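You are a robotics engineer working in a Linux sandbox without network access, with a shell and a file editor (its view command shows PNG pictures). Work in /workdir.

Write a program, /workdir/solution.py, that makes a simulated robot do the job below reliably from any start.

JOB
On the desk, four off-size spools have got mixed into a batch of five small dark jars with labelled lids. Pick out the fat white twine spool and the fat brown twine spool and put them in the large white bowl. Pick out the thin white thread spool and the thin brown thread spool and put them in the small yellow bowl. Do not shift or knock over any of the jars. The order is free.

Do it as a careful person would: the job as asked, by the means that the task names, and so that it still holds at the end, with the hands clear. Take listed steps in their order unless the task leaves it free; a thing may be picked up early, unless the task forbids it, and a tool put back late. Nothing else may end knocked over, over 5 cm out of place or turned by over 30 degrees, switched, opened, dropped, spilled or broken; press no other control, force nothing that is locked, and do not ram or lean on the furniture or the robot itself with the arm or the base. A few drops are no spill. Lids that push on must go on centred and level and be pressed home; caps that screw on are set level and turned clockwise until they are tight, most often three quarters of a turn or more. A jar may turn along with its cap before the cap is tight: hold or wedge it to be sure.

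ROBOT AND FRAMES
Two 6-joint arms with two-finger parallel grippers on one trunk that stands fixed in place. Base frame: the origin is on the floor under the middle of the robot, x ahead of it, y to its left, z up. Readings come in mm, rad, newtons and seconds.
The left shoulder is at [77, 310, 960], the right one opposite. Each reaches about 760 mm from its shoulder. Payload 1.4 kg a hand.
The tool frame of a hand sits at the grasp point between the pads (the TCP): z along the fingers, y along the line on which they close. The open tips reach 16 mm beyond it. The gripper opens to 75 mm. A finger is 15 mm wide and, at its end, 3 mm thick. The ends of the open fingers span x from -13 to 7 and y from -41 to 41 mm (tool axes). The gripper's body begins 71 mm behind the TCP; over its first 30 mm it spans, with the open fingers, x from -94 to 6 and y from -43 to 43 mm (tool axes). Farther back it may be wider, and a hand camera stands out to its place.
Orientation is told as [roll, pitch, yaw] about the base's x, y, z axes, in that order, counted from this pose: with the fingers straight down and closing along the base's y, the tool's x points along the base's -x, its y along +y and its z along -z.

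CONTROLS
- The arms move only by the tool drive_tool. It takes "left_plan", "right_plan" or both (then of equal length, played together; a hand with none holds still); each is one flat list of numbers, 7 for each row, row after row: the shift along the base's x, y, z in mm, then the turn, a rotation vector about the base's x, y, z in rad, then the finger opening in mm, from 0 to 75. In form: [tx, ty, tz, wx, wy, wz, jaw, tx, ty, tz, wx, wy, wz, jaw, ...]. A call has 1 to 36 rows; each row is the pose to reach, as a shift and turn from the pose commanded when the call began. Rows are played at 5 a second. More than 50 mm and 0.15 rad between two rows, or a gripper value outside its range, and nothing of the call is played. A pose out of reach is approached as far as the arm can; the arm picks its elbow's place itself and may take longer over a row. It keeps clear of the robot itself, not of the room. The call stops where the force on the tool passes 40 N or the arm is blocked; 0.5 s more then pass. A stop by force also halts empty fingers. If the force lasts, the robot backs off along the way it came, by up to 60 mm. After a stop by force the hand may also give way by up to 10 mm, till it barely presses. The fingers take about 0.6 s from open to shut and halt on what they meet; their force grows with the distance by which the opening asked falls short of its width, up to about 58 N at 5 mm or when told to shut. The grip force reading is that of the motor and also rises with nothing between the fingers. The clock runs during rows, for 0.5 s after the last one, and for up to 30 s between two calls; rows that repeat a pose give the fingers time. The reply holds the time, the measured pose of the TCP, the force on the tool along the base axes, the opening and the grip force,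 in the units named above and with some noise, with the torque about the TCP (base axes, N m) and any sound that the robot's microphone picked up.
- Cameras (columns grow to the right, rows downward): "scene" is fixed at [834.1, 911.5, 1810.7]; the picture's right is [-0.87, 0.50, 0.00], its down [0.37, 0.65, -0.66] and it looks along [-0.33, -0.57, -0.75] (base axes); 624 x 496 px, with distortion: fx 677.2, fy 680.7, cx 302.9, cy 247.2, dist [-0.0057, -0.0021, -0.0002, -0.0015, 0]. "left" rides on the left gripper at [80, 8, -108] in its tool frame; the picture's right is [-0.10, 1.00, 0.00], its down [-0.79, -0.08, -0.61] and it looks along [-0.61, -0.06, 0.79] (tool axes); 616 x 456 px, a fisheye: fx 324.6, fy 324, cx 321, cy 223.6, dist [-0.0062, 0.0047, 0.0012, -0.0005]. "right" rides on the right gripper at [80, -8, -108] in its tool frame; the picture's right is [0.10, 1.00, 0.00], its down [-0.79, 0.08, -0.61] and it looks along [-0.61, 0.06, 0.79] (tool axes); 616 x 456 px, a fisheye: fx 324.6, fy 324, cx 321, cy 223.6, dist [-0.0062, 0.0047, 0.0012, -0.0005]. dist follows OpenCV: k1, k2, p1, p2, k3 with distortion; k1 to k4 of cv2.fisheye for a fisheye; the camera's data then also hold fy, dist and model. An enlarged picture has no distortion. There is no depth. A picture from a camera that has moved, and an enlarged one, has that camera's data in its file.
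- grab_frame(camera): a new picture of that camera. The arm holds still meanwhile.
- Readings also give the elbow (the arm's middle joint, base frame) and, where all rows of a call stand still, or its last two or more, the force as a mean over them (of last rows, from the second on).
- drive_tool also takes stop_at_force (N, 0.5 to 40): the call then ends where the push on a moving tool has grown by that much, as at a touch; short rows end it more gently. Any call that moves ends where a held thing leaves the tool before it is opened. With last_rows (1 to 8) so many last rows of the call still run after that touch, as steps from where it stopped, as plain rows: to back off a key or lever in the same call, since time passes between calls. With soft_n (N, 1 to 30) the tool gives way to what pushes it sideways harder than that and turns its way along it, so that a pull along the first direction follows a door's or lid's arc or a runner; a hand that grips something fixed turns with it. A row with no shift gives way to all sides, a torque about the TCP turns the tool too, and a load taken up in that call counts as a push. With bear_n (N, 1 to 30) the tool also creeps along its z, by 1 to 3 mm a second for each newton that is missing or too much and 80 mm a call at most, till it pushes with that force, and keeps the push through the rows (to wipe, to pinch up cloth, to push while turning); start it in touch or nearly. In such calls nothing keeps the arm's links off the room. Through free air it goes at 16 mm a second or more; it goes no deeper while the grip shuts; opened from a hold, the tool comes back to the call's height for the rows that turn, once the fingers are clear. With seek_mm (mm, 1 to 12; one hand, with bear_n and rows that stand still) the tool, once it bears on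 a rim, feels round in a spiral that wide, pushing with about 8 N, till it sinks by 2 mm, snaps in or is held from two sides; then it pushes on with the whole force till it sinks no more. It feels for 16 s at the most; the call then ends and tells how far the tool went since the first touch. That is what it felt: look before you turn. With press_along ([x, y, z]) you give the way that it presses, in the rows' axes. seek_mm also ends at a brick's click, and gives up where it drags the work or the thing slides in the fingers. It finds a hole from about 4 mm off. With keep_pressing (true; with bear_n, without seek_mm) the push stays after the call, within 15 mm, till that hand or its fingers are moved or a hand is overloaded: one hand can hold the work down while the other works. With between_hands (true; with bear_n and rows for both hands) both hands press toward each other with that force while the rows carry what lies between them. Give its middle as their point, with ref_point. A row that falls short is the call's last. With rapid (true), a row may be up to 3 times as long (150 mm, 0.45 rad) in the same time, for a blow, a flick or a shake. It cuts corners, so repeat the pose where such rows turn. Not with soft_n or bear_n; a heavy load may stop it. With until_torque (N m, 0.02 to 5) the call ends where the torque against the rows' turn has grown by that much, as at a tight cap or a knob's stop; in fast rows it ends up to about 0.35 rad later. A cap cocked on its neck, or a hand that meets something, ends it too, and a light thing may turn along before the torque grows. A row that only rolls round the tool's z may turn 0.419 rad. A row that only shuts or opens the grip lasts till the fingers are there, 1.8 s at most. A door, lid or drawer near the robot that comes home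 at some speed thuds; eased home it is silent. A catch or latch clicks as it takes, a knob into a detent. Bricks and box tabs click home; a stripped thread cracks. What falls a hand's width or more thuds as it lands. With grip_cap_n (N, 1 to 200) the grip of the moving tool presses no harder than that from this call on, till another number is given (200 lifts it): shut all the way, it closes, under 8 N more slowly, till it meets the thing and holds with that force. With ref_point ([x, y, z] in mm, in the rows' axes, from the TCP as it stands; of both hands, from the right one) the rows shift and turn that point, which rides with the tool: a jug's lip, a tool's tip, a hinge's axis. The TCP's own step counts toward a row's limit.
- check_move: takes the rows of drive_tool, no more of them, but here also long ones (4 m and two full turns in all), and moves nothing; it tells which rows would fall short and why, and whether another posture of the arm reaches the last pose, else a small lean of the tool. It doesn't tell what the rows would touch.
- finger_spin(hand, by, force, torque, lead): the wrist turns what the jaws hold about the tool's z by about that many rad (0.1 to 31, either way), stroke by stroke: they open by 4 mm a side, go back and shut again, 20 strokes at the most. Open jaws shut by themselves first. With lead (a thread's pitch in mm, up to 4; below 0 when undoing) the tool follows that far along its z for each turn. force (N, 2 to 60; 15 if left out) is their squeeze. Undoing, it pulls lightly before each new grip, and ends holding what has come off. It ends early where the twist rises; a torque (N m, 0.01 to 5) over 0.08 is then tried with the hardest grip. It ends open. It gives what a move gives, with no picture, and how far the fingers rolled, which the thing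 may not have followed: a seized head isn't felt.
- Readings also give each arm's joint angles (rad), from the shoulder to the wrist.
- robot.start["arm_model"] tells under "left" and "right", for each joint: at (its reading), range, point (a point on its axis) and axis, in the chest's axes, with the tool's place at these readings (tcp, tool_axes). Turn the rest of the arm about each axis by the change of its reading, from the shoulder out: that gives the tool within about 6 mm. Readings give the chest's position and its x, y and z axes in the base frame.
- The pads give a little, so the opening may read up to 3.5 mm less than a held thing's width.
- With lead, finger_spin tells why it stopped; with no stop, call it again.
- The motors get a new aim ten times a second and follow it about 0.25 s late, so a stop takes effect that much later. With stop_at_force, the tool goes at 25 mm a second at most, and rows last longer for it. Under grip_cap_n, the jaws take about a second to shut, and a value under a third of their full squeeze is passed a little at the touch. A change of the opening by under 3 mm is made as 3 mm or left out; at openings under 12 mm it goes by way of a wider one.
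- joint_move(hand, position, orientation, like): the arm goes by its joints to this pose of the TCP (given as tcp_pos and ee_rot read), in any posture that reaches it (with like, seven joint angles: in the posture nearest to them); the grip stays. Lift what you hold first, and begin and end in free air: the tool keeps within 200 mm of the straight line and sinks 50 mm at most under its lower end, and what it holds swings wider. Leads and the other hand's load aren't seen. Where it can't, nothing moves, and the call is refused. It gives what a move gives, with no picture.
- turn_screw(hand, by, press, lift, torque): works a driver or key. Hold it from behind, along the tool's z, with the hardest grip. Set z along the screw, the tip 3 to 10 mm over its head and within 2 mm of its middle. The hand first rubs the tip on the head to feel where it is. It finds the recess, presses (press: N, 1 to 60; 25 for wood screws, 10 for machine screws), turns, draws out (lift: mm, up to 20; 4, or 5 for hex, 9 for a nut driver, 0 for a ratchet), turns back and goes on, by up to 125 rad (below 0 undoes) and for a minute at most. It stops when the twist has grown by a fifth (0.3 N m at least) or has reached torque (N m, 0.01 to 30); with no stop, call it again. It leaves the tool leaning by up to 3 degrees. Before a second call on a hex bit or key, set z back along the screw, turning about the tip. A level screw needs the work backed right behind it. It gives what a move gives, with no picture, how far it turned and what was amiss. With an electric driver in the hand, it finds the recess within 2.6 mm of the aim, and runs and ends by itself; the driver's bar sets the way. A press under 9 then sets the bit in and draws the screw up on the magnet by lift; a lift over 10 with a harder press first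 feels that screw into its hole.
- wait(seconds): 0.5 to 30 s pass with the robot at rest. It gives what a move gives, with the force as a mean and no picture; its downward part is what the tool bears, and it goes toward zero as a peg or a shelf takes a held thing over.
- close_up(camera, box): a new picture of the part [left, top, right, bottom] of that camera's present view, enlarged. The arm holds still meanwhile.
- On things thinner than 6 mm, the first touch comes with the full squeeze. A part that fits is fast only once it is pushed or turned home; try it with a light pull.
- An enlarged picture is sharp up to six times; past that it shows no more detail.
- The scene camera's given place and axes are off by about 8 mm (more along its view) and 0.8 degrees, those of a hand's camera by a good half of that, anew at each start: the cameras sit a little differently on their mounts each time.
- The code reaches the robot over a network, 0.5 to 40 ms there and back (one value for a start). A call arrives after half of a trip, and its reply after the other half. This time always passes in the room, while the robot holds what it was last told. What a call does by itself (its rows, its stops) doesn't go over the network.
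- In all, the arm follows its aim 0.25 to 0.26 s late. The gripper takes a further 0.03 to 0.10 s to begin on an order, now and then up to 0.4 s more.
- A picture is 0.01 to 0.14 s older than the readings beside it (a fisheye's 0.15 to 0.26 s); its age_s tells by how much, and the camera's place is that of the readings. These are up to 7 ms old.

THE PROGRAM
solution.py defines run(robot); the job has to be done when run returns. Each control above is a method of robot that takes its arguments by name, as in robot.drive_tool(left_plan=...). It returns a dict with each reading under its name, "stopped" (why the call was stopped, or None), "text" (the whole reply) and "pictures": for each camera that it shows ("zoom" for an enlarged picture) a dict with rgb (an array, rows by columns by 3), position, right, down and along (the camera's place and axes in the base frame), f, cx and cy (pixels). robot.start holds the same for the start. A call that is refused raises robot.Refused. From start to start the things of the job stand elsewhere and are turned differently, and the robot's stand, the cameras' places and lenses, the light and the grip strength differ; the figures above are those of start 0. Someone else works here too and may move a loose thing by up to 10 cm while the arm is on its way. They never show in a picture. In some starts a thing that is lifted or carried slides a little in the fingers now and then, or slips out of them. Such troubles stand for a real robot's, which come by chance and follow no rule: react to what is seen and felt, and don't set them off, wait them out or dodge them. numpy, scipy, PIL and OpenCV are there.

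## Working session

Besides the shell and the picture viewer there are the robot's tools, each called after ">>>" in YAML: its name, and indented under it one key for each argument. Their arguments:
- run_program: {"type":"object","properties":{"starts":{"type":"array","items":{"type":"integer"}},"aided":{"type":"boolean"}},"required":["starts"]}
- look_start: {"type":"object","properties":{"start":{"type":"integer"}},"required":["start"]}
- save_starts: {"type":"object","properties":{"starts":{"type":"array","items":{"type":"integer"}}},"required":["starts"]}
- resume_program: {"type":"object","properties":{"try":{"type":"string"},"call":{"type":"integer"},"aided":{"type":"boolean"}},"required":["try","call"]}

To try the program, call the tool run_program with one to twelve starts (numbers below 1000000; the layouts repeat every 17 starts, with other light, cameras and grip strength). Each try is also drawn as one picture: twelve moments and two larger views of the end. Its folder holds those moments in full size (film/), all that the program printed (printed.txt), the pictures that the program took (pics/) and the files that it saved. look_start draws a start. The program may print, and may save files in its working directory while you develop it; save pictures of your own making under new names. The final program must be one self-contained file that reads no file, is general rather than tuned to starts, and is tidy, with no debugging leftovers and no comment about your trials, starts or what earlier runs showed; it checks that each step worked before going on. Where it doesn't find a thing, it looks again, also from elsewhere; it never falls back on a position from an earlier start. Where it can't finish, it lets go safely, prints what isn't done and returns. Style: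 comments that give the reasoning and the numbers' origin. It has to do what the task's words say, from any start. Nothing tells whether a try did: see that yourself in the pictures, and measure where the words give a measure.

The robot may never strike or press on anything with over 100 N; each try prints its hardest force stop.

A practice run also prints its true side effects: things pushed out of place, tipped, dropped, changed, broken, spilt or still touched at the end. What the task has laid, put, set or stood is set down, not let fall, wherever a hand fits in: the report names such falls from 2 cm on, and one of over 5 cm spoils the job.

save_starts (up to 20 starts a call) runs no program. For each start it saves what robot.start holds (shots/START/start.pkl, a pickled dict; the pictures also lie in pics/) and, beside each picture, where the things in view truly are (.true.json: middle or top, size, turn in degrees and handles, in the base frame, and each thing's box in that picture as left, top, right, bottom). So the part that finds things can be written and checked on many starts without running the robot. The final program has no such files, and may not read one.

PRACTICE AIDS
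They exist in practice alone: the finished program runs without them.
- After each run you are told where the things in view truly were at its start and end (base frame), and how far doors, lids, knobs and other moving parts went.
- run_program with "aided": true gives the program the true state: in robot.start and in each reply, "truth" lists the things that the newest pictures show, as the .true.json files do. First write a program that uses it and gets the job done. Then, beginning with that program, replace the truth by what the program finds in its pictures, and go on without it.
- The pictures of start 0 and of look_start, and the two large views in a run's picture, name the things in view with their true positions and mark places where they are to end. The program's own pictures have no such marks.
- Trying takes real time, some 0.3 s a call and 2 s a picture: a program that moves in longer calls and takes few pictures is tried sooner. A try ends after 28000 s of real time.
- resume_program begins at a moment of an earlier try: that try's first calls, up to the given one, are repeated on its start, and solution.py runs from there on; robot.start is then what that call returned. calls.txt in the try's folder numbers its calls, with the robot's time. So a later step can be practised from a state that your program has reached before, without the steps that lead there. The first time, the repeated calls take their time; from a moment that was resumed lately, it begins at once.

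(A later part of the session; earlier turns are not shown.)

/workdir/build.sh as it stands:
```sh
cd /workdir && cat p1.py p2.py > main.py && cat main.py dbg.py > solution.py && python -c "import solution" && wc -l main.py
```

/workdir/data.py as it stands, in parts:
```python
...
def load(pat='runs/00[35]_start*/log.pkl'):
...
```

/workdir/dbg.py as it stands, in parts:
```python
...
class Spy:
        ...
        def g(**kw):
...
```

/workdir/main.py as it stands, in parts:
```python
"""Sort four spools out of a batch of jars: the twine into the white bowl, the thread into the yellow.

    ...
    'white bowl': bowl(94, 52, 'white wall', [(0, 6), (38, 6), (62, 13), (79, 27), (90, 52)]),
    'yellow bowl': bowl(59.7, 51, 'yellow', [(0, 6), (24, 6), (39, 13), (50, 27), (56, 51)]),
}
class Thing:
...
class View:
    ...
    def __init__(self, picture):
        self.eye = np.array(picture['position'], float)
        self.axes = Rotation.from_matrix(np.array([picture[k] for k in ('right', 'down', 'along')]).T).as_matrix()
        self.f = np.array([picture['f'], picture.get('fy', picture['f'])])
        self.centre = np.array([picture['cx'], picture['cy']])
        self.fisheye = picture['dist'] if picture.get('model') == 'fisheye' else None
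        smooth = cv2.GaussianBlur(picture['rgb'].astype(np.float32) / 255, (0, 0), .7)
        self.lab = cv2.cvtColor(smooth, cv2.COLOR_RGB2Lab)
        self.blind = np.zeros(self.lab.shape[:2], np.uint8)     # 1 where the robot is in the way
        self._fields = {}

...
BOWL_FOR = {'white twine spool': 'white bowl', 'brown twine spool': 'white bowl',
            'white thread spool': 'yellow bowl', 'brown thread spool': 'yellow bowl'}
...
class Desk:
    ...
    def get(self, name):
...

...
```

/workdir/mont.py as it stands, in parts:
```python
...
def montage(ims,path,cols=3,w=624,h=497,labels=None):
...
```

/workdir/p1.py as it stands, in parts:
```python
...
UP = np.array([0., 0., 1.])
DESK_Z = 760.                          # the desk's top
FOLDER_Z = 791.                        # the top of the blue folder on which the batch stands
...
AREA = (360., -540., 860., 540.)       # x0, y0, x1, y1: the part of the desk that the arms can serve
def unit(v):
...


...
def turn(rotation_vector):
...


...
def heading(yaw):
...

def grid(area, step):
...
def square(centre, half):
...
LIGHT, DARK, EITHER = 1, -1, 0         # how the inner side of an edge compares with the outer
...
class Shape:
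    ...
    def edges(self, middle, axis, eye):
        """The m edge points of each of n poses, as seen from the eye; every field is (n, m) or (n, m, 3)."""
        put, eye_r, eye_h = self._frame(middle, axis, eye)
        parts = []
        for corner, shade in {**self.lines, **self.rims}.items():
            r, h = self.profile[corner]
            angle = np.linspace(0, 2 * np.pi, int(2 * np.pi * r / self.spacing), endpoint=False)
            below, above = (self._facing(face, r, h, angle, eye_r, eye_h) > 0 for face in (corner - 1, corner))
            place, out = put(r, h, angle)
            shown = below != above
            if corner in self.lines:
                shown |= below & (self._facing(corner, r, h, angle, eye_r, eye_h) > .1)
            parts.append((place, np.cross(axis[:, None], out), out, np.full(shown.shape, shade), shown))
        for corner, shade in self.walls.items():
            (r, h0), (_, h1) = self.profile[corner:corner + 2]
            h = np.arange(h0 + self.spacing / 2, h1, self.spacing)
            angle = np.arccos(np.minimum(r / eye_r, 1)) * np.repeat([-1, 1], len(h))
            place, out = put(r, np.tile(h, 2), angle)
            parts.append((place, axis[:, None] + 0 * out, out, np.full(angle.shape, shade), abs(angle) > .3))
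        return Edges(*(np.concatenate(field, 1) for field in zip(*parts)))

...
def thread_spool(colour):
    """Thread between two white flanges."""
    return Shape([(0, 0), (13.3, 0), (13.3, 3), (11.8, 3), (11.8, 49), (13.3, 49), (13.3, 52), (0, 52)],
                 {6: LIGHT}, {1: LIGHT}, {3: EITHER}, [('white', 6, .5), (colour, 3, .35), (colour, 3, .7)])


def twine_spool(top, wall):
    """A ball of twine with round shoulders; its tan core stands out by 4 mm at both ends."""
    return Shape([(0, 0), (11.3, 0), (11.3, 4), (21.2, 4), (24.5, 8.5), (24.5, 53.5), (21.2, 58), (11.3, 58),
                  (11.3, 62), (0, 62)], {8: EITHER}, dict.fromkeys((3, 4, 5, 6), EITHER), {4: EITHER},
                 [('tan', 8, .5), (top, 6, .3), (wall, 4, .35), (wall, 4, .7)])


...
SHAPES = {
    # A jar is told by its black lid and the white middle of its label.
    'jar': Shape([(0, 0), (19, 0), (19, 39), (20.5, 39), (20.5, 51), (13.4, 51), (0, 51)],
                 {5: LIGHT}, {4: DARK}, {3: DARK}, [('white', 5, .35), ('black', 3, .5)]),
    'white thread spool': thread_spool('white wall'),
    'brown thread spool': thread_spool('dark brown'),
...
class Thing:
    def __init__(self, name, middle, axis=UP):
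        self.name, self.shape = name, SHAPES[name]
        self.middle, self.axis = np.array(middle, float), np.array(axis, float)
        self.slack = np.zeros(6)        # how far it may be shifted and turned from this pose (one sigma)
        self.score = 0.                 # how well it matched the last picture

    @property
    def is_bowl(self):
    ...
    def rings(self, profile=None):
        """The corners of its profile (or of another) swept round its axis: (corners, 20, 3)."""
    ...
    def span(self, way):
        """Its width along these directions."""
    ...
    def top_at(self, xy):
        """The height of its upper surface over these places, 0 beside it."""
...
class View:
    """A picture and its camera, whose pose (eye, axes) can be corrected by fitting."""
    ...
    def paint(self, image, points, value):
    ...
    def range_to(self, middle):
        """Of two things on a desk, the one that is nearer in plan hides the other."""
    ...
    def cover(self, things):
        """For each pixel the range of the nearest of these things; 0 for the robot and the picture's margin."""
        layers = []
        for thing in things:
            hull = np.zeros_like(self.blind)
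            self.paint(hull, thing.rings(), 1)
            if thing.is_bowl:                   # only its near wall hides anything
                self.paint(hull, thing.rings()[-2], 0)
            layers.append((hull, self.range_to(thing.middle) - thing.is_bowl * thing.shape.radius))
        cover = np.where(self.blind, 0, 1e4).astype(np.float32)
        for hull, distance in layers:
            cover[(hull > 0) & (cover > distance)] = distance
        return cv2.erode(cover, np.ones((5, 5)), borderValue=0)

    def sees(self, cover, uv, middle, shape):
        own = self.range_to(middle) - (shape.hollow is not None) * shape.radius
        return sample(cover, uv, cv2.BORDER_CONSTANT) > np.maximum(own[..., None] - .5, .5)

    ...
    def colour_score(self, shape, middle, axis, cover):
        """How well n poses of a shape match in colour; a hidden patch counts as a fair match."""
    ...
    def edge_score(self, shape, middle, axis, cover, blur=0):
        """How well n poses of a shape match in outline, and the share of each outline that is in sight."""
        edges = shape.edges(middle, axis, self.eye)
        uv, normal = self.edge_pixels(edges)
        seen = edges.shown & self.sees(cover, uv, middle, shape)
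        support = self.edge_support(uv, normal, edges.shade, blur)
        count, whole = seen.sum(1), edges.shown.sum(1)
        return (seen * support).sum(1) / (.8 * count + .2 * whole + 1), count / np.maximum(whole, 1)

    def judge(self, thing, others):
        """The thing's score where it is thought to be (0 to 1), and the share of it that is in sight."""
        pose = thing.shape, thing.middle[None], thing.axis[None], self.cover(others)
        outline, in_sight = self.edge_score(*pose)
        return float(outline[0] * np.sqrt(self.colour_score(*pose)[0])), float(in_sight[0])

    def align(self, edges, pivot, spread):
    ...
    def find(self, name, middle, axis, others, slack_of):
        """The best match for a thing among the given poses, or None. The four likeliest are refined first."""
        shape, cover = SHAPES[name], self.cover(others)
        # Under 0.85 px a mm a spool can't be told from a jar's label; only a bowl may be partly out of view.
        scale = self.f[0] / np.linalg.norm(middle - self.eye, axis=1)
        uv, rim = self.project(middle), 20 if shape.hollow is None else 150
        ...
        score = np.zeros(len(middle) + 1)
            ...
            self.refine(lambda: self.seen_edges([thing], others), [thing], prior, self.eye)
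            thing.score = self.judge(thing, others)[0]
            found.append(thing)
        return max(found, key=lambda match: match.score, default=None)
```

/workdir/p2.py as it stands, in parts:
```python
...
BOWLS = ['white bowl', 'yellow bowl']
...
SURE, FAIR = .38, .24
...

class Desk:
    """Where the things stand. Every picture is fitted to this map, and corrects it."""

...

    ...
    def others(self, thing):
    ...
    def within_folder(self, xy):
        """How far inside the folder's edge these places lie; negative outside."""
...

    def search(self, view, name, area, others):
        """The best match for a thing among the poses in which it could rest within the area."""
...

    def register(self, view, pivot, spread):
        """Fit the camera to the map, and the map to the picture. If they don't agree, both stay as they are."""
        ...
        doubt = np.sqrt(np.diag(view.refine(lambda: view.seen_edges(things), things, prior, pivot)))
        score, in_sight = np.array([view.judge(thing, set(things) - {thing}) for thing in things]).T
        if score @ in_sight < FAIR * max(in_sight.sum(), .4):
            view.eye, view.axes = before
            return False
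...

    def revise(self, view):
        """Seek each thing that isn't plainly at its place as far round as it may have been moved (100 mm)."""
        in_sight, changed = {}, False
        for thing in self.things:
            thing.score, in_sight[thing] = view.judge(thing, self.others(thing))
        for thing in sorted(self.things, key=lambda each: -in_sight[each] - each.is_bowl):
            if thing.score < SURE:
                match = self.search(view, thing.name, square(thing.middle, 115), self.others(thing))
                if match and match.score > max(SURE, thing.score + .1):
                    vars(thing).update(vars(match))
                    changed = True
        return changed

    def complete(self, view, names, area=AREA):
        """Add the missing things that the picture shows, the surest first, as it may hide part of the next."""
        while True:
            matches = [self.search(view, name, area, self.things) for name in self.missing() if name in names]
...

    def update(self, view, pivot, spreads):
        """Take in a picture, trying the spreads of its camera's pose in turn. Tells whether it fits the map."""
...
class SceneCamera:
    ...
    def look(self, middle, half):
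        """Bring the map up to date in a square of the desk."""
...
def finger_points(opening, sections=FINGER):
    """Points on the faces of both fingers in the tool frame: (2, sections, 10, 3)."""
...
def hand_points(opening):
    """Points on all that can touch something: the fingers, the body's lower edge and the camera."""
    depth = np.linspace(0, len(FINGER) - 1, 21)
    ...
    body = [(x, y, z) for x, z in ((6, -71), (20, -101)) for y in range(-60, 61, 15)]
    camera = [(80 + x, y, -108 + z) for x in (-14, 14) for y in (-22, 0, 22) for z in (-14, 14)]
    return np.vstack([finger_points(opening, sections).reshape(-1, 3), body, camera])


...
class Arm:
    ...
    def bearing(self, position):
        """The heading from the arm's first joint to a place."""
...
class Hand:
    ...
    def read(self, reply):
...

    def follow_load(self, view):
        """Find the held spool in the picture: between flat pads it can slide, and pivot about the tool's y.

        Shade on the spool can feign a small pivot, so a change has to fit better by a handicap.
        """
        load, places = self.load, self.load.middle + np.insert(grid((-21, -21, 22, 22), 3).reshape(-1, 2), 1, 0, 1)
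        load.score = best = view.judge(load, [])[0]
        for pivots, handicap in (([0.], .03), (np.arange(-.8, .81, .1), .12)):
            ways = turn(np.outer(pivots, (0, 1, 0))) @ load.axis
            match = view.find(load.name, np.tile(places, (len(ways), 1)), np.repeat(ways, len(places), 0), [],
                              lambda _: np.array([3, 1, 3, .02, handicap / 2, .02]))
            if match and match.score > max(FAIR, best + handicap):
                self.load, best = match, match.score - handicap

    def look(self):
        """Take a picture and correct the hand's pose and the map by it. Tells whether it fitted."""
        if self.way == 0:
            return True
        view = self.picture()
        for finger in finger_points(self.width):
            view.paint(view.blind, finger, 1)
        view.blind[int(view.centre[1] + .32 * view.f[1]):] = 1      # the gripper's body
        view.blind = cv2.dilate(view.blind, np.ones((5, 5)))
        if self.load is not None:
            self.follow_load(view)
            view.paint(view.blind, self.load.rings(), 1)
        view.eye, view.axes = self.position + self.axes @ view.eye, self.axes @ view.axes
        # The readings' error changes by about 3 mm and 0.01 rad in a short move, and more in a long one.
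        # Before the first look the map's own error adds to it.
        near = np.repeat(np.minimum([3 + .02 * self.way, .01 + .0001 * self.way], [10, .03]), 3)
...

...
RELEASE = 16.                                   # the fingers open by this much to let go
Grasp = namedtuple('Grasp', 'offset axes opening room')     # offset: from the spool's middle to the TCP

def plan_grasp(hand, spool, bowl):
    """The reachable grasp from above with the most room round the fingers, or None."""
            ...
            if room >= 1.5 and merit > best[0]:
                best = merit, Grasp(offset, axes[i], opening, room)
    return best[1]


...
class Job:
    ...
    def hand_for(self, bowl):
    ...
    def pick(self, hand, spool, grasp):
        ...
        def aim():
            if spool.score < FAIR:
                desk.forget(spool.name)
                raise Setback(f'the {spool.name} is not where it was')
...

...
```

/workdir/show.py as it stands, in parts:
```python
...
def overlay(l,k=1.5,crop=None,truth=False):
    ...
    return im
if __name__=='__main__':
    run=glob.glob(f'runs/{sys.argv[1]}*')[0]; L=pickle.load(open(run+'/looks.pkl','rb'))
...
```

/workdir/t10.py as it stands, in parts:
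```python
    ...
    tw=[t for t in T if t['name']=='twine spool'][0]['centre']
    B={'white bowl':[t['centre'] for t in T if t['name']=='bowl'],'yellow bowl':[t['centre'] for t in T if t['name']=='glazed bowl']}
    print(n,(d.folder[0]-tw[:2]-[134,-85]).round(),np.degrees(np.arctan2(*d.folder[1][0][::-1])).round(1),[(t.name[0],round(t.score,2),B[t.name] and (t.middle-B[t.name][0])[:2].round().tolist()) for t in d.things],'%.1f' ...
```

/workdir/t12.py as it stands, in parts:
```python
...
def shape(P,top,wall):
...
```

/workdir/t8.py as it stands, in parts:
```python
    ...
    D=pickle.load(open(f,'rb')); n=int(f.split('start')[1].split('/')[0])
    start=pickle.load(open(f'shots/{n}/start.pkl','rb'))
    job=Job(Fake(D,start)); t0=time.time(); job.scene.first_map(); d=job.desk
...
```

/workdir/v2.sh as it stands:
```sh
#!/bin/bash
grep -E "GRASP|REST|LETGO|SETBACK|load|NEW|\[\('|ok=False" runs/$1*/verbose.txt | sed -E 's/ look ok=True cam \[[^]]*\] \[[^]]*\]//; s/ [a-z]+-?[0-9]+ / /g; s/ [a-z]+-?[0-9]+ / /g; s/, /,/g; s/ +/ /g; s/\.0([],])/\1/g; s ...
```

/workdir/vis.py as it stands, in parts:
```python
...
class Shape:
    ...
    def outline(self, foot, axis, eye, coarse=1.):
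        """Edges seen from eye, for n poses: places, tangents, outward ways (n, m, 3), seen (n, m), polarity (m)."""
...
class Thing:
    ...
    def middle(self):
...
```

View /workdir/tmp/m.png

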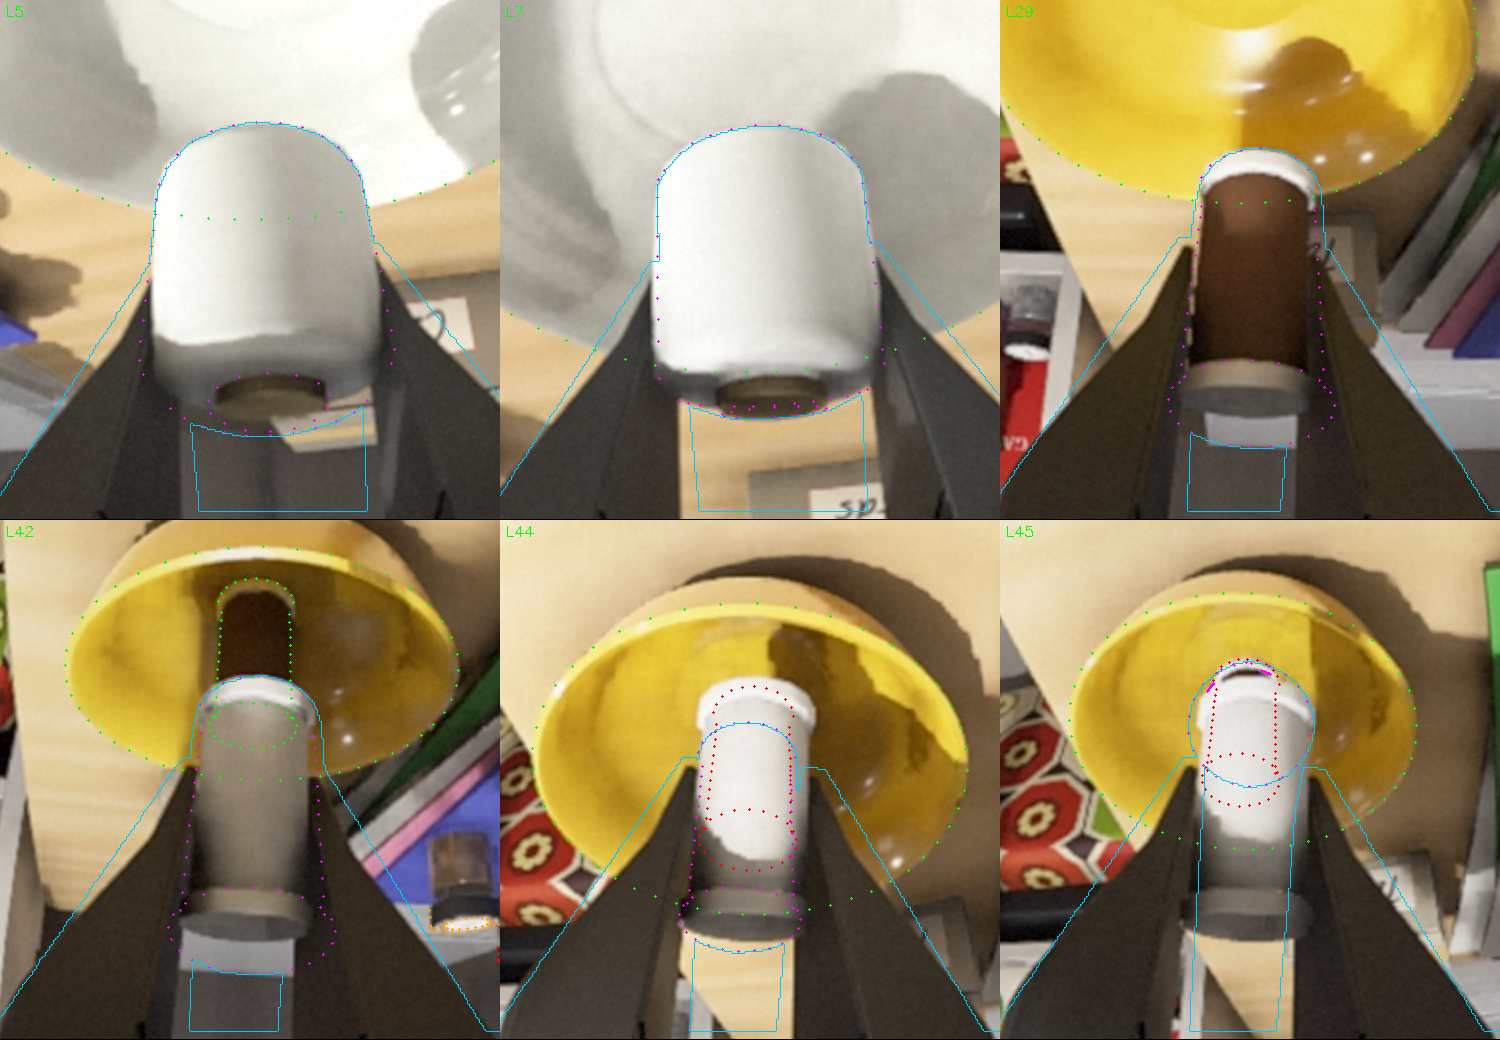

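```bash
cd /workdir && cat > held.py <<'E'
from main import *
import pickle,glob,sys
TN={'white bowl':'bowl','yellow bowl':'glazed bowl'}
def carries(pattern):
    """yields (run, name, initial load Thing, [(i, look, true middle in tool frame, true tilt, predicted tilt)])"""
    for f in sorted(glob.glob(f'runs/{pattern}/looks.pkl')):
        L=pickle.load(open(f,'rb')); cur=None
        for i,l in enumerate(L):
            if l.get('load'):
                if cur is None or cur[1]!=l['load'][0]:
                    p=[k for k in L[:i] if 'side' in k][-1]; n,m,a,s=[t for t in p['after'] if t[0]==l['load'][0]][0]
                    cur=(f.split('/')[1],n,Thing(n,(m-p['position'])@p['axes']*(1,0,1),a@p['axes']),[])
                b=[t for t in l['after'] if t[0]==BOWL_FOR[cur[1]]][0]
                tb=[t for t in l['truth'] or [] if t['name']==TN[b[0]]]
                guess=l['position']+l['axes']@cur[2].middle
                ts=[t for t in l['truth'] or [] if t['name']==cur[1].split(' ',1)[1]]
                if tb and ts and l['ok']:
                    off=(b[1]-tb[0]['centre'])*(1,1,0); t=min(ts,key=lambda t:np.linalg.norm(t['centre']+off-guess))
                    cur[3].append((i,l,(t['centre']+off-l['position'])@l['axes'],t['tilt'],np.degrees(np.arccos((l['axes']@cur[2].axis)[2]))))
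            elif cur and 'side' in l: yield cur; cur=None
        if cur: yield cur
if __name__=='__main__':
    for run,n,T,seq in carries(sys.argv[1]):
        print(run,n,T.middle.round(1),' '.join(f'L{i}:{(m-T.middle)[[0,2]].round().astype(int).tolist()}t{t}/{p:.0f}'.replace(' ','') for i,l,m,t,p in seq[:12]))
E
python held.py '008*'
```

```text
008_start0 white twine spool [ 4.  -0.   6.6] L7:[1,-1]t1/1 L8:[0,-1]t1/0 L9:[1,0]t0/1 L10:[0,0]t1/1
008_start0 brown twine spool [7.8 0.  8.4] L17:[-3,-4]t1/1 L18:[-3,-3]t1/0 L19:[-2,-3]t0/0 L20:[-2,-3]t0/0 L21:[-3,-2]t1/1 L22:[-3,-3]t1/0 L23:[-3,-3]t0/1 L24:[-3,-3]t0/0 L25:[-2,-3]t0/0 L26:[-2,-3]t1/0 L27:[-2,-3]t2/1 L28:[-2,-2]t1/1
008_start0 brown thread spool [ 3.1 -0.   8.7] L43:[2,-3]t2/2 L44:[1,-4]t1/1 L45:[1,-4]t0/1 L46:[-1,-1]t0/1 L47:[-2,-2]t1/0
008_start0 white thread spool [ 4.8 -0.   8.5] L54:[2,-2]t1/1 L55:[2,-2]t0/0 L56:[1,-3]t16/16 L57:[2,-4]t16/17 L58:[-2,0]t17/18 L59:[2,-3]t16/16 L60:[1,-4]t15/16 L61:[-2,0]t17/17 L62:[-2,0]t15/16 L63:[-2,1]t16/16 L64:[-3,1]t16/16
008_start13 white twine spool [ 6.2 -0.   9.5] L5:[-2,-2]t2/2 L6:[-3,-2]t1/0 L7:[-2,-2]t1/1 L8:[-3,-1]t1/1 L9:[-3,-2]t0/0 L10:[-3,-1]t0/0 L11:[-4,-2]t0/1
008_start13 brown twine spool [ 5.6 -0.   8.1] L19:[-2,-3]t2/1 L20:[-2,-3]t0/0 L21:[-2,-3]t0/1 L22:[0,-2]t1/1 L23:[0,-1]t0/0 L24:[-2,-2]t0/1 L25:[-2,-4]t23/23 L26:[-2,-3]t5/5 L27:[-1,-2]t4/4 L28:[0,-3]t4/4 L29:[-2,-2]t4/4 L30:[-1,-3]t4/4
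008_start13 brown thread spool [ 5.4 -0.   8.6] L83:[0,-2]t0/0 L84:[1,-2]t2/2 L85:[-3,0]t0/1 L86:[-3,0]t1/0 L87:[-8,-2]t1/1 L88:[-2,0]t28/28 L89:[-2,1]t29/29 L90:[-4,1]t27/28 L91:[-3,-1]t28/28
008_start3 white twine spool [ 5.5 -0.  11.2] L5:[0,-1]t2/1 L6:[0,0]t15/15 L7:[-2,1]t15/15 L8:[-1,0]t6/6 L9:[-1,0]t10/10 L10:[-2,0]t8/8
008_start3 brown twine spool [ 9.   0.  10.8] L17:[-1,-3]t0/0 L18:[-1,-4]t0/0 L19:[-1,-4]t1/1 L20:[-1,-3]t0/0 L21:[-1,-4]t1/0
008_start3 brown thread spool [4.9 0.  7.1] L29:[0,-2]t1/2 L30:[0,-2]t11/12 L31:[-1,-2]t12/13 L32:[0,-2]t12/13 L33:[0,-2]t11/12
008_start3 white thread spool [ 5.2 -0.   9.5] L41:[-3,-3]t1/0 L42:[-3,-3]t2/2 L43:[-3,-4]t16/16 L44:[-2,-4]t17/18 L45:[-2,-3]t16/16 L46:[-1,-4]t19/19 L47:[-2,-4]t20/20 L48:[-2,-4]t20/20 L49:[-2,-4]t19/20 L50:[-2,-3]t20/20 L51:[-3,-4]t20/20
```

```bash
cd /workdir && python - <<'E'
def rep(s,a,b):
    assert s.count(a)==1,(s.count(a),a)
    return s.replace(a,b)
s=open('p1.py').read()
s=rep(s,'''            shown = below != above
            if corner in self.lines:
''','''            (dr, dh), (next_dr, next_dh) = self.slopes[corner - 1:corner + 1]
            shown = (below != above) & (dr * next_dh > dh * next_dr)    # a hollow corner makes no silhouette
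            if corner in self.lines:
''')
s=rep(s,"{6: LIGHT}, {1: LIGHT}, {3: EITHER}, [('white', 6, .5)","{6: EITHER}, {1: LIGHT, 5: EITHER}, {3: EITHER}, [('white', 6, .5)")
s=rep(s,"(0, 62)], {8: EITHER},","(0, 62)], {7: EITHER, 8: EITHER},")
open('p1.py','w').write(s)
E
./build.sh; cat > t13.py <<'E'
from held import *
import time
def scan(v,load,blur):
    sh=np.insert(grid((-15,-15,16,16),1.5).reshape(-1,2),1,0,1); piv=np.arange(-.5,.51,.05)
    m=np.tile(load.middle+sh,(len(piv),1)); a=np.repeat(turn(np.outer(piv,(0,1,0)))@load.axis,len(sh),0)
    s=v.edge_score(load.shape,m,a,v.cover([]),blur)[0].reshape(len(piv),-1)
    return sh,piv,s
for run,n,T,seq in carries('008*'):
    out=[]
    for i,l,m,t,p in seq[:8:2]:
        v=View(l['pic']); v.eye,v.axes=l['mount']; v.blind[335:]=1
        sh,piv,s=scan(v,T,1.5); k=np.unravel_index(s.argmax(),s.shape); j=s[10].argmax()
        z=s[10][np.linalg.norm(sh,axis=1).argmin()]
        out.append(f'{z:.2f}|{sh[j][[0,2]].round().astype(int).tolist()}{s[10].max():.2f}|{sh[k[1]][[0,2]].round().astype(int).tolist()}{piv[k[0]]:+.2f}:{s.max():.2f}'.replace(' ','').replace('0.','.'))
    print(run[-3:],n[:9],*out)
E
python t13.py
```

```text
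1197 main.py
rt0 white twi .22|[-2,0].32|[-2,0]-.00:.32 .22|[-2,0].32|[-2,0]+.20:.32
rt0 brown twi .11|[-4,-3].32|[-4,-2]+.20:.35 .13|[-4,-3].32|[-4,-2]+.20:.34 .23|[-4,-3].35|[-4,-2]+.15:.36 .21|[-4,-2].35|[-4,-2]+.20:.36
rt0 brown thr .17|[0,-3].25|[0,-3]-.05:.26 .21|[0,-2].27|[2,-4]-.05:.29 .15|[-2,-2].23|[-9,15]+.25:.27
rt0 white thr .18|[-2,0].27|[-2,-2]+.45:.30 .15|[0,-3].21|[-4,2]+.45:.26 .20|[0,-2].26|[2,-3]-.15:.27 .18|[0,-3].25|[-2,-2]+.45:.27
t13 white twi .19|[-4,-2].31|[-4,-2]-.20:.32 .19|[-4,-2].31|[-10,-12]+.10:.35 .25|[-4,-2].31|[-4,-2]+.25:.33 .22|[-4,-2].31|[-4,-2]-.20:.32
t13 brown twi .15|[-4,-2].26|[-3,-3]+.25:.31 .17|[-4,-2].33|[-3,-6]+.10:.34 .16|[-4,-2].30|[-3,-3]+.25:.33 .17|[-4,-2].28|[-3,-3]+.25:.33
t13 brown thr .16|[-2,-2].26|[-3,-2]+.20:.26 .13|[-2,-2].28|[-2,-2]-.00:.28 .08|[0,-3].19|[-6,12]+.50:.22 .13|[-2,-2].24|[-2,-2]-.05:.25
rt3 white twi .26|[0,-2].35|[0,-2]-.15:.37 .28|[0,-2].36|[0,-2]-.00:.36 .24|[0,-2].32|[0,-2]-.15:.33
rt3 brown twi .15|[-3,-3].29|[-3,-4]-.05:.29 .17|[-3,-3].31|[-3,-4]+.25:.31 .15|[-3,-3].29|[-6,0]+.40:.34
rt3 brown thr .13|[-3,0].25|[-3,-2]+.15:.26 .21|[-8,12].31|[-8,10]+.20:.36 .19|[-3,0].31|[-3,-2]+.15:.34
rt3 white thr .13|[-4,-3].24|[-4,-4]+.15:.24 .13|[-4,-3].25|[-4,-4]+.15:.26 .15|[-4,-3].25|[-3,-3]-.15:.28 .15|[-4,-3].33|[-6,-3]+.15:.36
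```

```bash
cd /workdir && ./v2.sh 008_start0 | grep -v load | sed -n 10,32p; echo; ./v2.sh 008_start13 | grep -v -E "load|REST" | sed -n 12,50p; python tr.py 008_start13 88 130
```

```text
SETBACK the brown twine has turned in the fingers
REST [603.5,248.2,805] wish [631,271.7,786] tilt 54.0 yaw -62.8 0.6s
REST [600.2,259.1,802.9] wish [631.5,270.8,786] tilt 38.0 yaw -2.9 0.6s
LETGO gap 1.1
GRASP brown thread [513.5,15.2,817] [0. 0. 1.] ('tilt',30,'yaw',34.8,'bearing',34.8,'open',50.6,'room',12.0) 0.8s
REST [555.9,-267.4,792.7] wish [556.7,-266.5,785.5] tilt 30.0 yaw 3.9 0.8s
REST [555.7,-268.6,792.8] wish [556.5,-267.7,785.5] tilt 30.0 yaw 3.7 0.8s
LETGO gap 5.1
GRASP white thread [588.4,-99.9,817] [0. 0. 1.] ('tilt',30,'yaw',20.7,'bearing',20.7,'open',50.6,'room',12.0) 0.7s
 #146 L52 j56 j49 [('brown thread',[26,-12.9,-8.7])] 1.7s
REST [532.7,-265.9,792] wish [542.7,-268.4,785.5] tilt 30.0 yaw 3.7 0.7s
 #153 L54 j30 wtw0 [('brown thread',[-18.7,13.8,4.3])] 1.7s
REST [525.5,-268.5,794.9] wish [542.9,-268.5,785.5] tilt 30.0 yaw 3.7 0.6s
SETBACK the white thread has turned in the fingers
REST [525.6,-268.6,795.4] wish [543,-268.6,785.5] tilt 46.0 yaw 3.7 0.7s
REST [525.4,-268.7,795.3] wish [542.8,-268.7,785.5] tilt 46.0 yaw 3.7 0.6s
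LETGO gap 3.4
 #180 L65 j32 wtw0 [('white thread',[70.8,15.9,-23.4])] 1.5s
GRASP white thread [600,-252.5,771.2] [ 0.97 0.24 -0.04] None 0.3s
 #184 L66 j44 wtw36 [('brown twine',[-15.4,6.5,-4])] 4.0s
GRASP white thread [600,-252.5,771.2] [ 0.97 0.24 -0.04] None 0.2s
SETBACK there is no way to grip the white thread
GRASP white thread [599.2,-253,771.1] [ 0.97 0.24 -0.05] None 0.3s

LETGO gap 0.3
GRASP brown thread [544.5,-29,817] [ 0. -0. 1.] ('tilt',30,'yaw',29.2,'bearing',29.2,'open',50.6,'room',12.0) 0.8s
SETBACK the brown thread has turned in the fingers
LETGO gap -1.2
GRASP white thread [623.7,77.8,817] [-0. -0. 1.] ('tilt',58,'yaw',9.8,'bearing',33.8,'open',50.6,'room',12.0) 0.3s
SETBACK the white thread is not where it was
 #241 L96 j52 wtw0 [('jar',[0.3,-5.8,0]),('NEW','white thread',[623.1,74,817],[0,0,1])] 13.0s
 #242 L97 j0 wtw41 [('brown twine',[-6.8,-12.5,-10.5]),('white thread',[4.8,-19,-12.4])] 3.8s
GRASP white thread [627.9,54.2,803.2] [ 0.25 -0.97 -0.02] ('tilt',50,'yaw',13.9,'bearing',31.9,'open',75,'room',7.5) 0.3s
 #247 L100 j66 wtw12 [('white thread',[-5.7,19.4,13.8])] 3.3s
SETBACK the white thread or a neighbour has been moved
GRASP white thread [622.1,73.6,817] [0. 0. 1.] ('tilt',54,'yaw',15.6,'bearing',33.6,'open',50.6,'room',12.0) 0.3s
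SETBACK the white thread is not where it was
 #259 L105 j56 wtw0 [('NEW','white thread',[623.2,73.8,817],[0,0,1])] 12.0s
 #260 L106 j0 wtw42 [('white thread',[-1.3,5,-12.3])] 1.3s
GRASP white thread [622,79.2,806.5] [ 0.25 -0.97 0.01] ('tilt',54,'yaw',16,'bearing',34,'open',62.8,'room',3.0) 0.3s
 #265 L109 j67 wtw24 [('white bowl',[-2.9,-4.4,0]),('white thread',[-0.1,-6.2,10.5])] 3.8s
SETBACK the white thread is not where it was
 #272 L112 j57 wtw0 [('white bowl',[3.3,6.3,0]),('NEW','white thread',[622.9,73.8,817],[0,0,1])] 12.5s
 #276 L115 j37 wtw0 [('brown thread',[47.5,-104.1,-20.3])] 1.5s
GRASP white thread [622.1,72.7,817] [0. 0. 1.] ('tilt',54,'yaw',15.5,'bearing',33.5,'open',50.6,'room',12.0) 0.3s
 #284 L119 j30 wtw32 [('white thread',[-87.8,-102.7,-12.6])] 0.8s
SETBACK the white thread or a neighbour has been moved
L88 threa[457, -250, 850]t28
L89 threa[454, -254, 835]t29
L90 threa[451, -254, 810]t27
L91 threa[452, -254, 799]t28
L92 threa[450, -253, 779]t90
```

```bash
cd /workdir && python - <<'E'
from show import *
A=pickle.load(open('runs/008_start0/looks.pkl','rb')); B=pickle.load(open('runs/008_start13/looks.pkl','rb'))
ims=[overlay(l,500/l['blind'].shape[1]) for l in (A[65],A[52],B[93],B[94],B[95],B[97])]
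montage(ims,'tmp/m.png',3,500,400,['0:65','0:52','13:93','13:94','13:95','13:97'])
E
grep -A9 -m1 "GRASP white thread" runs/008_start13/verbose.txt | cut -c1-170
```

```text
GRASP white thread spool [623.7, 77.8, 817.0] [-0. -0.  1.] ('tilt', 58.0, 'yaw', 9.8, 'bearing', 33.8, 'open', 50.6, 'room', 12.0) 0.3s
  #232 r move by [0.0, 0.0, 43.7] to [430.2, -218.7, 916.6] err [1.2, 0.6, 0.6]  lead 4.8 w 42.0 F [0.4, -0.3, -3.0]  
  #233 r move by [192.4, 295.8, -7.2] to [623.7, 77.8, 910.0] err [2.2, -2.2, 11.4] rot [0.2, -0.9, 0.4] lead -6.6 w 51.0 F [-8.4, -6.2, -1.0]  
  #234 L93 look ok=True cam [10.8, -8.0, -2.8] [-0.4, 0.6, 0.3] ybo0 wbo47 wth53 j69 j64 j65 j0 j61 wtw0 btw0 bth0  1.6s
  #235 r move by [-14.6, 8.4, -30.6] to [622.1, 76.7, 886.2] err [-0.8, -0.9, -15.4] rot [-0.7, 1.5, 0.2] lead 8.8 w 51.0 F [6.2, 3.7, -0.5]  
  #236 L94 look ok=True cam [0.0, 1.6, -0.9] [0.0, -0.1, -0.4] ybo0 wbo36 wth26 j40 j39 j32 j46 j55 wtw15 btw0 bth0  0.9s
  #237 r move by [0.3, 0.4, -14.6] to [621.8, 76.7, 855.7] err [-0.3, 0.0, 1.2] rot [0.3, 0.0, -0.3] lead 7.6 w 51.0 F [5.7, 3.7, -0.2]  
  #238 L95 look ok=True cam [-0.6, -0.1, 1.2] [-0.1, 0.2, -0.0] ybo0 wbo34 wth1 j53 j40 j51 j36 j71 wtw5 btw0 bth0  0.4s
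SETBACK the white thread spool is not where it was
  #239 r move by [0.0, 0.0, 57.0] to [621.1, 76.5, 914.4] err [0.8, 0.4, -6.7]  lead 14.3 w 51.0 F [-0.5, -0.1, -2.1]  
```

View /workdir/tmp/m.png

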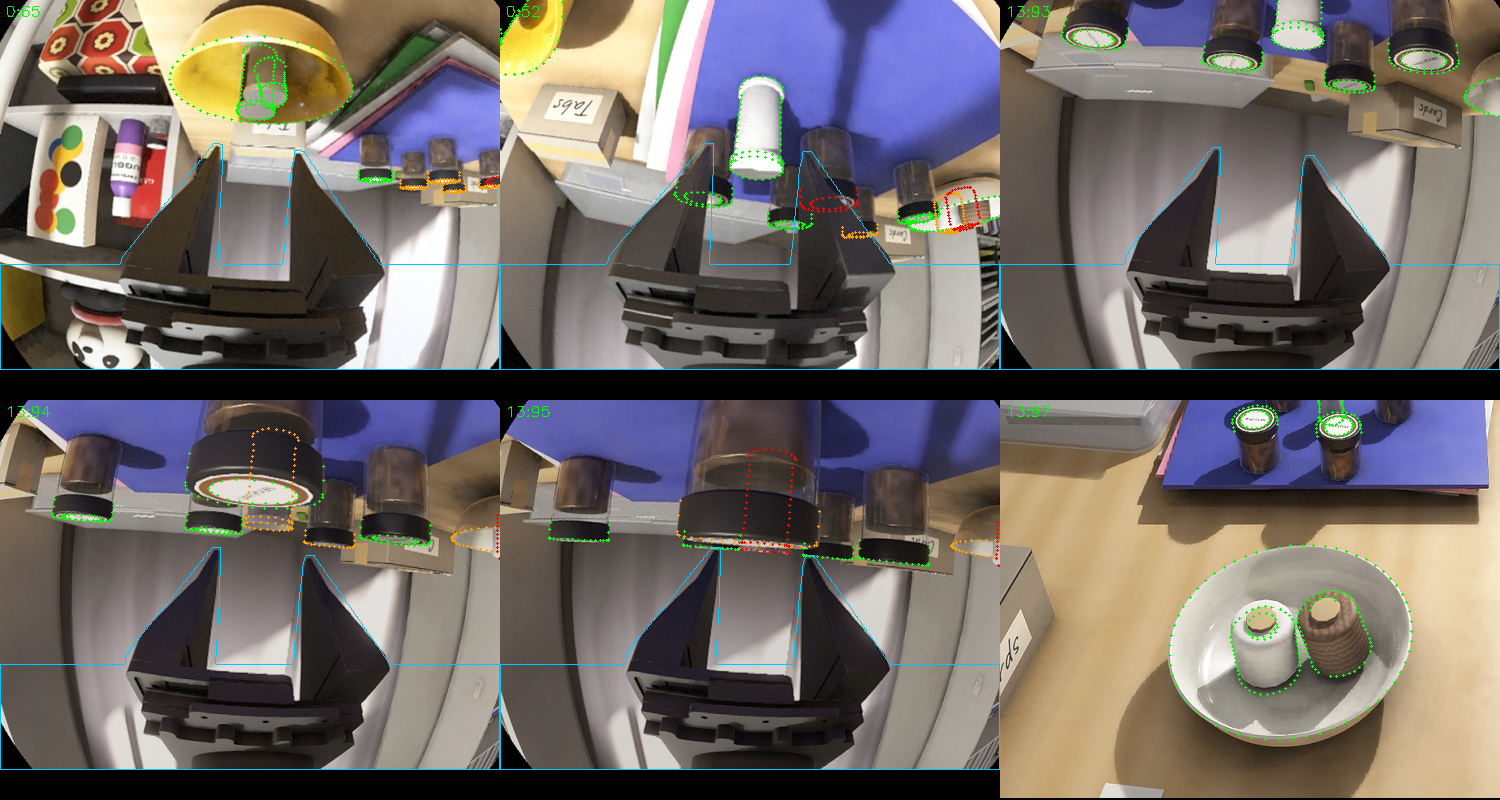

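```bash
cd /workdir && python - <<'E'
def rep(s,a,b):
    assert s.count(a)==1,(s.count(a),a)
    return s.replace(a,b)
s=open('p1.py').read()
a=s.index("        layers = []\n"); b=s.index("        return cv2.erode(cover")
s=s[:a]+'''        cover = np.where(self.blind, 0, 1e4).astype(np.float32)
        for thing in things:
            layer, distance = np.full_like(cover, 1e4), float(self.range_to(thing.middle))
            self.paint(layer, thing.rings(), max(distance - thing.is_bowl * thing.shape.radius, 1))
            if thing.is_bowl:                   # through its mouth one sees as far as its far wall
                self.paint(layer, thing.rings()[-2], distance + .7 * thing.shape.radius)
            cover = np.minimum(cover, layer)
'''+s[b:]
s=rep(s,"(.8 * count + .2 * whole + 1)","(.55 * count + .45 * whole + 1)")
s=rep(s,'''        self.score = 0.                 # how well it matched the last picture
''','''        self.score = 0.                 # how well it matched the last picture
        self.in_sight = 0.              # the share of its outline that this could show
''')
s=rep(s,'''        """The thing's score where it is thought to be (0 to 1), and the share of it that is in sight."""
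''','''        """Give the thing its score where it is thought to be."""
''')
s=rep(s,'''        return float(outline[0] * np.sqrt(self.colour_score(*pose)[0])), float(in_sight[0])
''','''        thing.score, thing.in_sight = outline[0] * np.sqrt(self.colour_score(*pose)[0]), in_sight[0]
''')
s=rep(s,"            thing.score = self.judge(thing, others)[0]\n","            self.judge(thing, others)\n")
s=rep(s,"return max(found, key=lambda match: match.score, default=None)","return max(found, key=lambda match: match.score + .06 * match.upright, default=None)")
s=rep(s,"""or None. The four likeliest are refined first.\"\"\"""","""or None; in doubt a standing one.

        The four likeliest are refined before they are compared.
        \"\"\"""")
open('p1.py','w').write(s)

s=open('p2.py').read()
a=s.index("    def search(self"); b=s.index("    def register(self")
s=s[:a]+'''    def resting_poses(self, name, area, others):
        """The poses (middles, axes) in which a thing could rest within an area, 3 mm and 15 degrees apart."""
        shape, poses = SHAPES[name], []
        xy = grid((*np.maximum(area[:2], AREA[:2]), *np.minimum(area[2:], AREA[2:])), 3).reshape(-1, 2)

        def apart(other):
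            return np.linalg.norm(xy - other.middle[:2], axis=1)

        def axes(*leans):
            ways = heading(np.radians(np.arange(0, 360, 15)))
            return [UP] + [np.sin(a) * way + np.cos(a) * UP for a in np.radians(leans) for way in ways if name in self.upset]

        inside, free = self.within_folder(xy), np.ones(len(xy), bool)
        if name in BOWLS:
            return np.insert(xy[inside < -20], 2, DESK_Z + shape.height / 2, 1), np.tile(UP, ((inside < -20).sum(), 1))
        for other in others:
            free &= apart(other) > .8 * (shape.radius + other.shape.radius)
        # The folder's outline may be off by some cm, and the lower folders stand out beside it.
        for level, where in ((FOLDER_Z, inside > -40), (775, abs(inside + 22) < 22), (DESK_Z, inside < 0)):
            poses += [(np.insert(xy[where & free], 2, level + Thing(name, UP, axis).span(UP) / 2, 1), axis)
                      for axis in axes(90)]
        for bowl in (other for other in others if other.is_bowl and name in BOWL_FOR):
            spots = xy[apart(bowl) < bowl.shape.radius - 1.5 * shape.radius]
            for axis in axes(20, 45, 70, 90):
                hull = Thing(name, np.zeros(3), axis).hull()
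                height = (bowl.top_at(spots[:, None] + hull[:, :2]) - hull[:, 2]).max(1)
                poses.append((np.c_[spots, height][height < bowl.middle[2] + 28], axis))
        return np.vstack([middle for middle, _ in poses]), np.vstack([0 * middle + axis for middle, axis in poses])

    def search(self, view, name, area, others):
        """The best match for a thing in an area. A view from under 20 degrees above tells too little of distance."""
        middle, axis = self.resting_poses(name, area, others)
        steep = unit(view.eye - middle)[:, 2] > .34
        return view.find(name, middle[steep], axis[steep], others, self.slack_of)

'''+s[b:]
s=rep(s,'''        score, in_sight = np.array([view.judge(thing, set(things) - {thing}) for thing in things]).T
        if score @ in_sight < FAIR * max(in_sight.sum(), .4):
''','''        for thing in things:
            view.judge(thing, set(things) - {thing})
        if sum(thing.score for thing in things) < FAIR * max(sum(thing.in_sight for thing in things), .5):
''')
a=s.index("    def revise(self"); b=s.index("    def complete(self")
s=s[:a]+'''    def revise(self, view):
        """Seek each thing that isn't plainly at its place as far round as it may have been moved (100 mm)."""
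        changed = False
        for thing in self.things:
            view.judge(thing, self.others(thing))
        for thing in sorted(self.things, key=lambda each: -each.in_sight - each.is_bowl):
            match = thing.score < SURE and self.search(view, thing.name, square(thing.middle, 115), self.others(thing))
            if match:
                # It takes more to move a thing far whose old place hasn't been seen empty.
                near = np.linalg.norm(match.middle - thing.middle) < 20
                if match.score > max(SURE if near or is_gone(thing) else SURE + .12, thing.score + .1):
                    vars(thing).update(vars(match))
                    changed = True
        return changed

'''+s[b:]
s=rep(s,'''class Desk:''','''def is_gone(thing):
    """Whether the last picture has shown its place without it."""
    return thing.in_sight > .55 and thing.score < FAIR * thing.in_sight


class Desk:''')
s=rep(s,"            if spool.score < FAIR:\n","            if is_gone(spool):\n")
a=s.index("    def follow_load(self"); b=s.index("    def look(self):\n        \"\"\"Take a picture")
s=s[:a]+'''    def follow_load(self, view):
        """Find the held spool in the picture: between flat pads it can slide, and pivot about the tool's y.

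        Its top lies in the hand's shade and its outline hardly shows a small pivot, so only the
        edges count, and a change has to fit clearly better than the pose that is known.
        """
        shifts = np.insert(grid((-24, -24, 25, 25), 1.5).reshape(-1, 2), 1, 0, 1)
        load, cover, best = self.load, view.cover([]), .15
        for pivot in (0, -.4, .4, -.6, .6, -.8, .8, -1., 1.):
            axis = turn([0, pivot, 0]) @ load.axis
            score = view.edge_score(load.shape, load.middle + shifts, axis + 0 * shifts, cover, 1.5)[0]
            score -= .008 * np.minimum(np.linalg.norm(shifts, axis=1), 13) + (.07 if pivot else 0)
            if score.max() > best:
                best, self.load = score.max(), Thing(load.name, load.middle + shifts[score.argmax()], axis)
                self.load.score = best

'''+s[b:]
s=rep(s,'''        for finger in finger_points(self.width):
            view.paint(view.blind, finger, 1)
        view.blind[int(view.centre[1] + .32 * view.f[1]):] = 1      # the gripper's body
        view.blind = cv2.dilate(view.blind, np.ones((5, 5)))
        if self.load is not None:
            self.follow_load(view)
            view.paint(view.blind, self.load.rings(), 1)
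''','''        view.blind[int(view.centre[1] + .32 * view.f[1]):] = 1      # the gripper's body
        if self.load is not None:
            self.follow_load(view)
            view.paint(view.blind, self.load.hull(), 1)
        for finger in finger_points(self.width):
            view.paint(view.blind, finger, 1)
        view.blind = cv2.dilate(view.blind, np.ones((5, 5)))
''')
s=rep(s,'''    camera = [(80 + x, y, -108 + z) for x in (-14, 14) for y in (-22, 0, 22) for z in (-14, 14)]
''','''    camera = [(x, y, z) for x in range(20, 96, 15) for y in (-22, 0, 22) for z in (-94, -122)]
''')
s=rep(s,"the body's lower edge and the camera.","the body's lower edge, the camera and its stalk.")
s=rep(s,"Grasp = namedtuple('Grasp', 'offset axes opening room')     #","Grasp = namedtuple('Grasp', 'offset axes opening room merit')       #")
s=rep(s,"best = merit, Grasp(offset, axes[i], opening, room)","best = merit, Grasp(offset, axes[i], opening, room, merit)")
open('p2.py','w').write(s)
E
./build.sh; cat > lay.py <<'E'
from main import *
import pickle,glob,json
def layout(n):
    start=pickle.load(open(f'shots/{n}/start.pkl','rb')); T=[]
    for f in glob.glob(f'shots/{n}/pics/*.true.json'):
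        t=json.load(open(f)); t=t if isinstance(t,list) else t['things']
        if 'scene' in f: T=t+T
        else: T+=t
    class R: pass
    r=R(); r.start=start; job=Job(r); d=job.desk
    def uniq(name):
        out=[]
        for t in T:
            if name in t['name'] and (name!='bowl' or t['name']=='bowl') and not any(np.linalg.norm(np.subtract(t['centre'],c))<3 for c in out): out.append(t['centre'])
        return out
    tw,th,J=uniq('twine'),uniq('thread'),uniq('jar')
    for o in((189,-90),(189,5),(109,5),(159,-180)):
        c=[tw[0][0]+o[0],tw[0][1]+o[1],816]
        if not any(np.linalg.norm(np.subtract(c,j))<3 for j in J): J.append(c)
    d.things=[Thing('white bowl',uniq('bowl')[0]),Thing('yellow bowl',uniq('glazed bowl')[0]),Thing('white twine spool',tw[0]),Thing('brown twine spool',tw[1]),Thing('brown thread spool',th[0]),Thing('white thread spool',th[1])]+[Thing('jar',j) for j in J]
    d.folder=np.add(tw[0][:2],(134,-85)),turn(np.radians(7)*UP).T[:2,:2]
    return job
def desc(h,s,g): return g and f"t{np.degrees(np.arccos(-g.axes[2,2])):.0f} s{np.degrees(np.arctan2(g.axes[1,2],g.axes[0,2])-h.arm.bearing(s.middle)):.0f} r{g.room:.0f} m{g.merit:.0f}"
if __name__=='__main__':
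  for n in range(17):
    job=layout(n); d=job.desk; out=[]
    for name in sorted(BOWL_FOR,key=job.urgency):
        s=d.get(name); b=d.get(BOWL_FOR[name]); h=job.hand_for(b); g=plan_grasp(h,s,b); o=desc(h,s,g)
        if g is None or g.merit<29.5:
            h2=[x for x in job.hands if x is not h][0]; o=f'{o} / {desc(h2,s,plan_grasp(h2,s,None))}'
        out.append(o); d.things=d.others(s)
    print(n,len(d.things)-2,' | '.join(map(str,out)))
E
python lay.py
```

```text
1219 main.py
0 5 t38 s-6 r12 m30 | t38 s0 r12 m31 | t30 s0 r12 m32 | t30 s0 r12 m32
1 5 t30 s-12 r12 m31 | t30 s0 r12 m32 | t30 s-12 r12 m31 | t30 s0 r12 m32
2 5 t30 s0 r12 m32 | t34 s-12 r12 m30 | t30 s0 r12 m32 | t30 s0 r12 m32
3 5 t30 s-24 r12 m30 | t30 s0 r12 m32 | t30 s0 r12 m32 | t30 s-0 r12 m32
4 5 t30 s0 r12 m32 | t38 s-18 r12 m30 | t30 s-0 r12 m32 | t34 s6 r12 m31
5 5 t30 s0 r12 m32 | t38 s0 r12 m31 | t30 s0 r12 m32 | t30 s0 r12 m32
6 5 t30 s0 r12 m32 | t34 s0 r12 m31 | t30 s0 r12 m32 | t38 s0 r12 m31
7 5 t30 s0 r12 m32 | t34 s0 r12 m31 | t30 s0 r12 m32 | t30 s-6 r12 m31
8 5 t30 s0 r12 m32 | t38 s0 r12 m31 | t30 s0 r12 m32 | t30 s0 r12 m32
9 5 t30 s0 r12 m32 | t30 s-0 r12 m32 | t30 s-6 r12 m31 | t30 s0 r12 m32
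10 5 t42 s-0 r12 m30 | t42 s0 r12 m30 | t30 s0 r12 m32 | t30 s0 r12 m32
11 5 t30 s0 r12 m32 | t30 s0 r12 m32 | t30 s0 r12 m32 | t30 s0 r12 m32
12 5 t30 s0 r12 m32 | t50 s-12 r12 m29 / t34 s-0 r12 m31 | t30 s0 r12 m32 | t30 s0 r12 m32
13 5 t30 s-18 r12 m31 | t30 s-0 r12 m32 | t30 s-0 r12 m32 | t54 s-18 r12 m28 / t46 s30 r12 m28
14 5 t30 s0 r12 m32 | t38 s0 r12 m31 | t30 s0 r12 m32 | t34 s0 r12 m31
15 5 t30 s0 r12 m32 | t30 s0 r12 m32 | t30 s0 r12 m32 | t30 s0 r12 m32
16 5 t30 s0 r12 m32 | t30 s0 r12 m32 | t30 s0 r12 m32 | t30 s0 r12 m32
```

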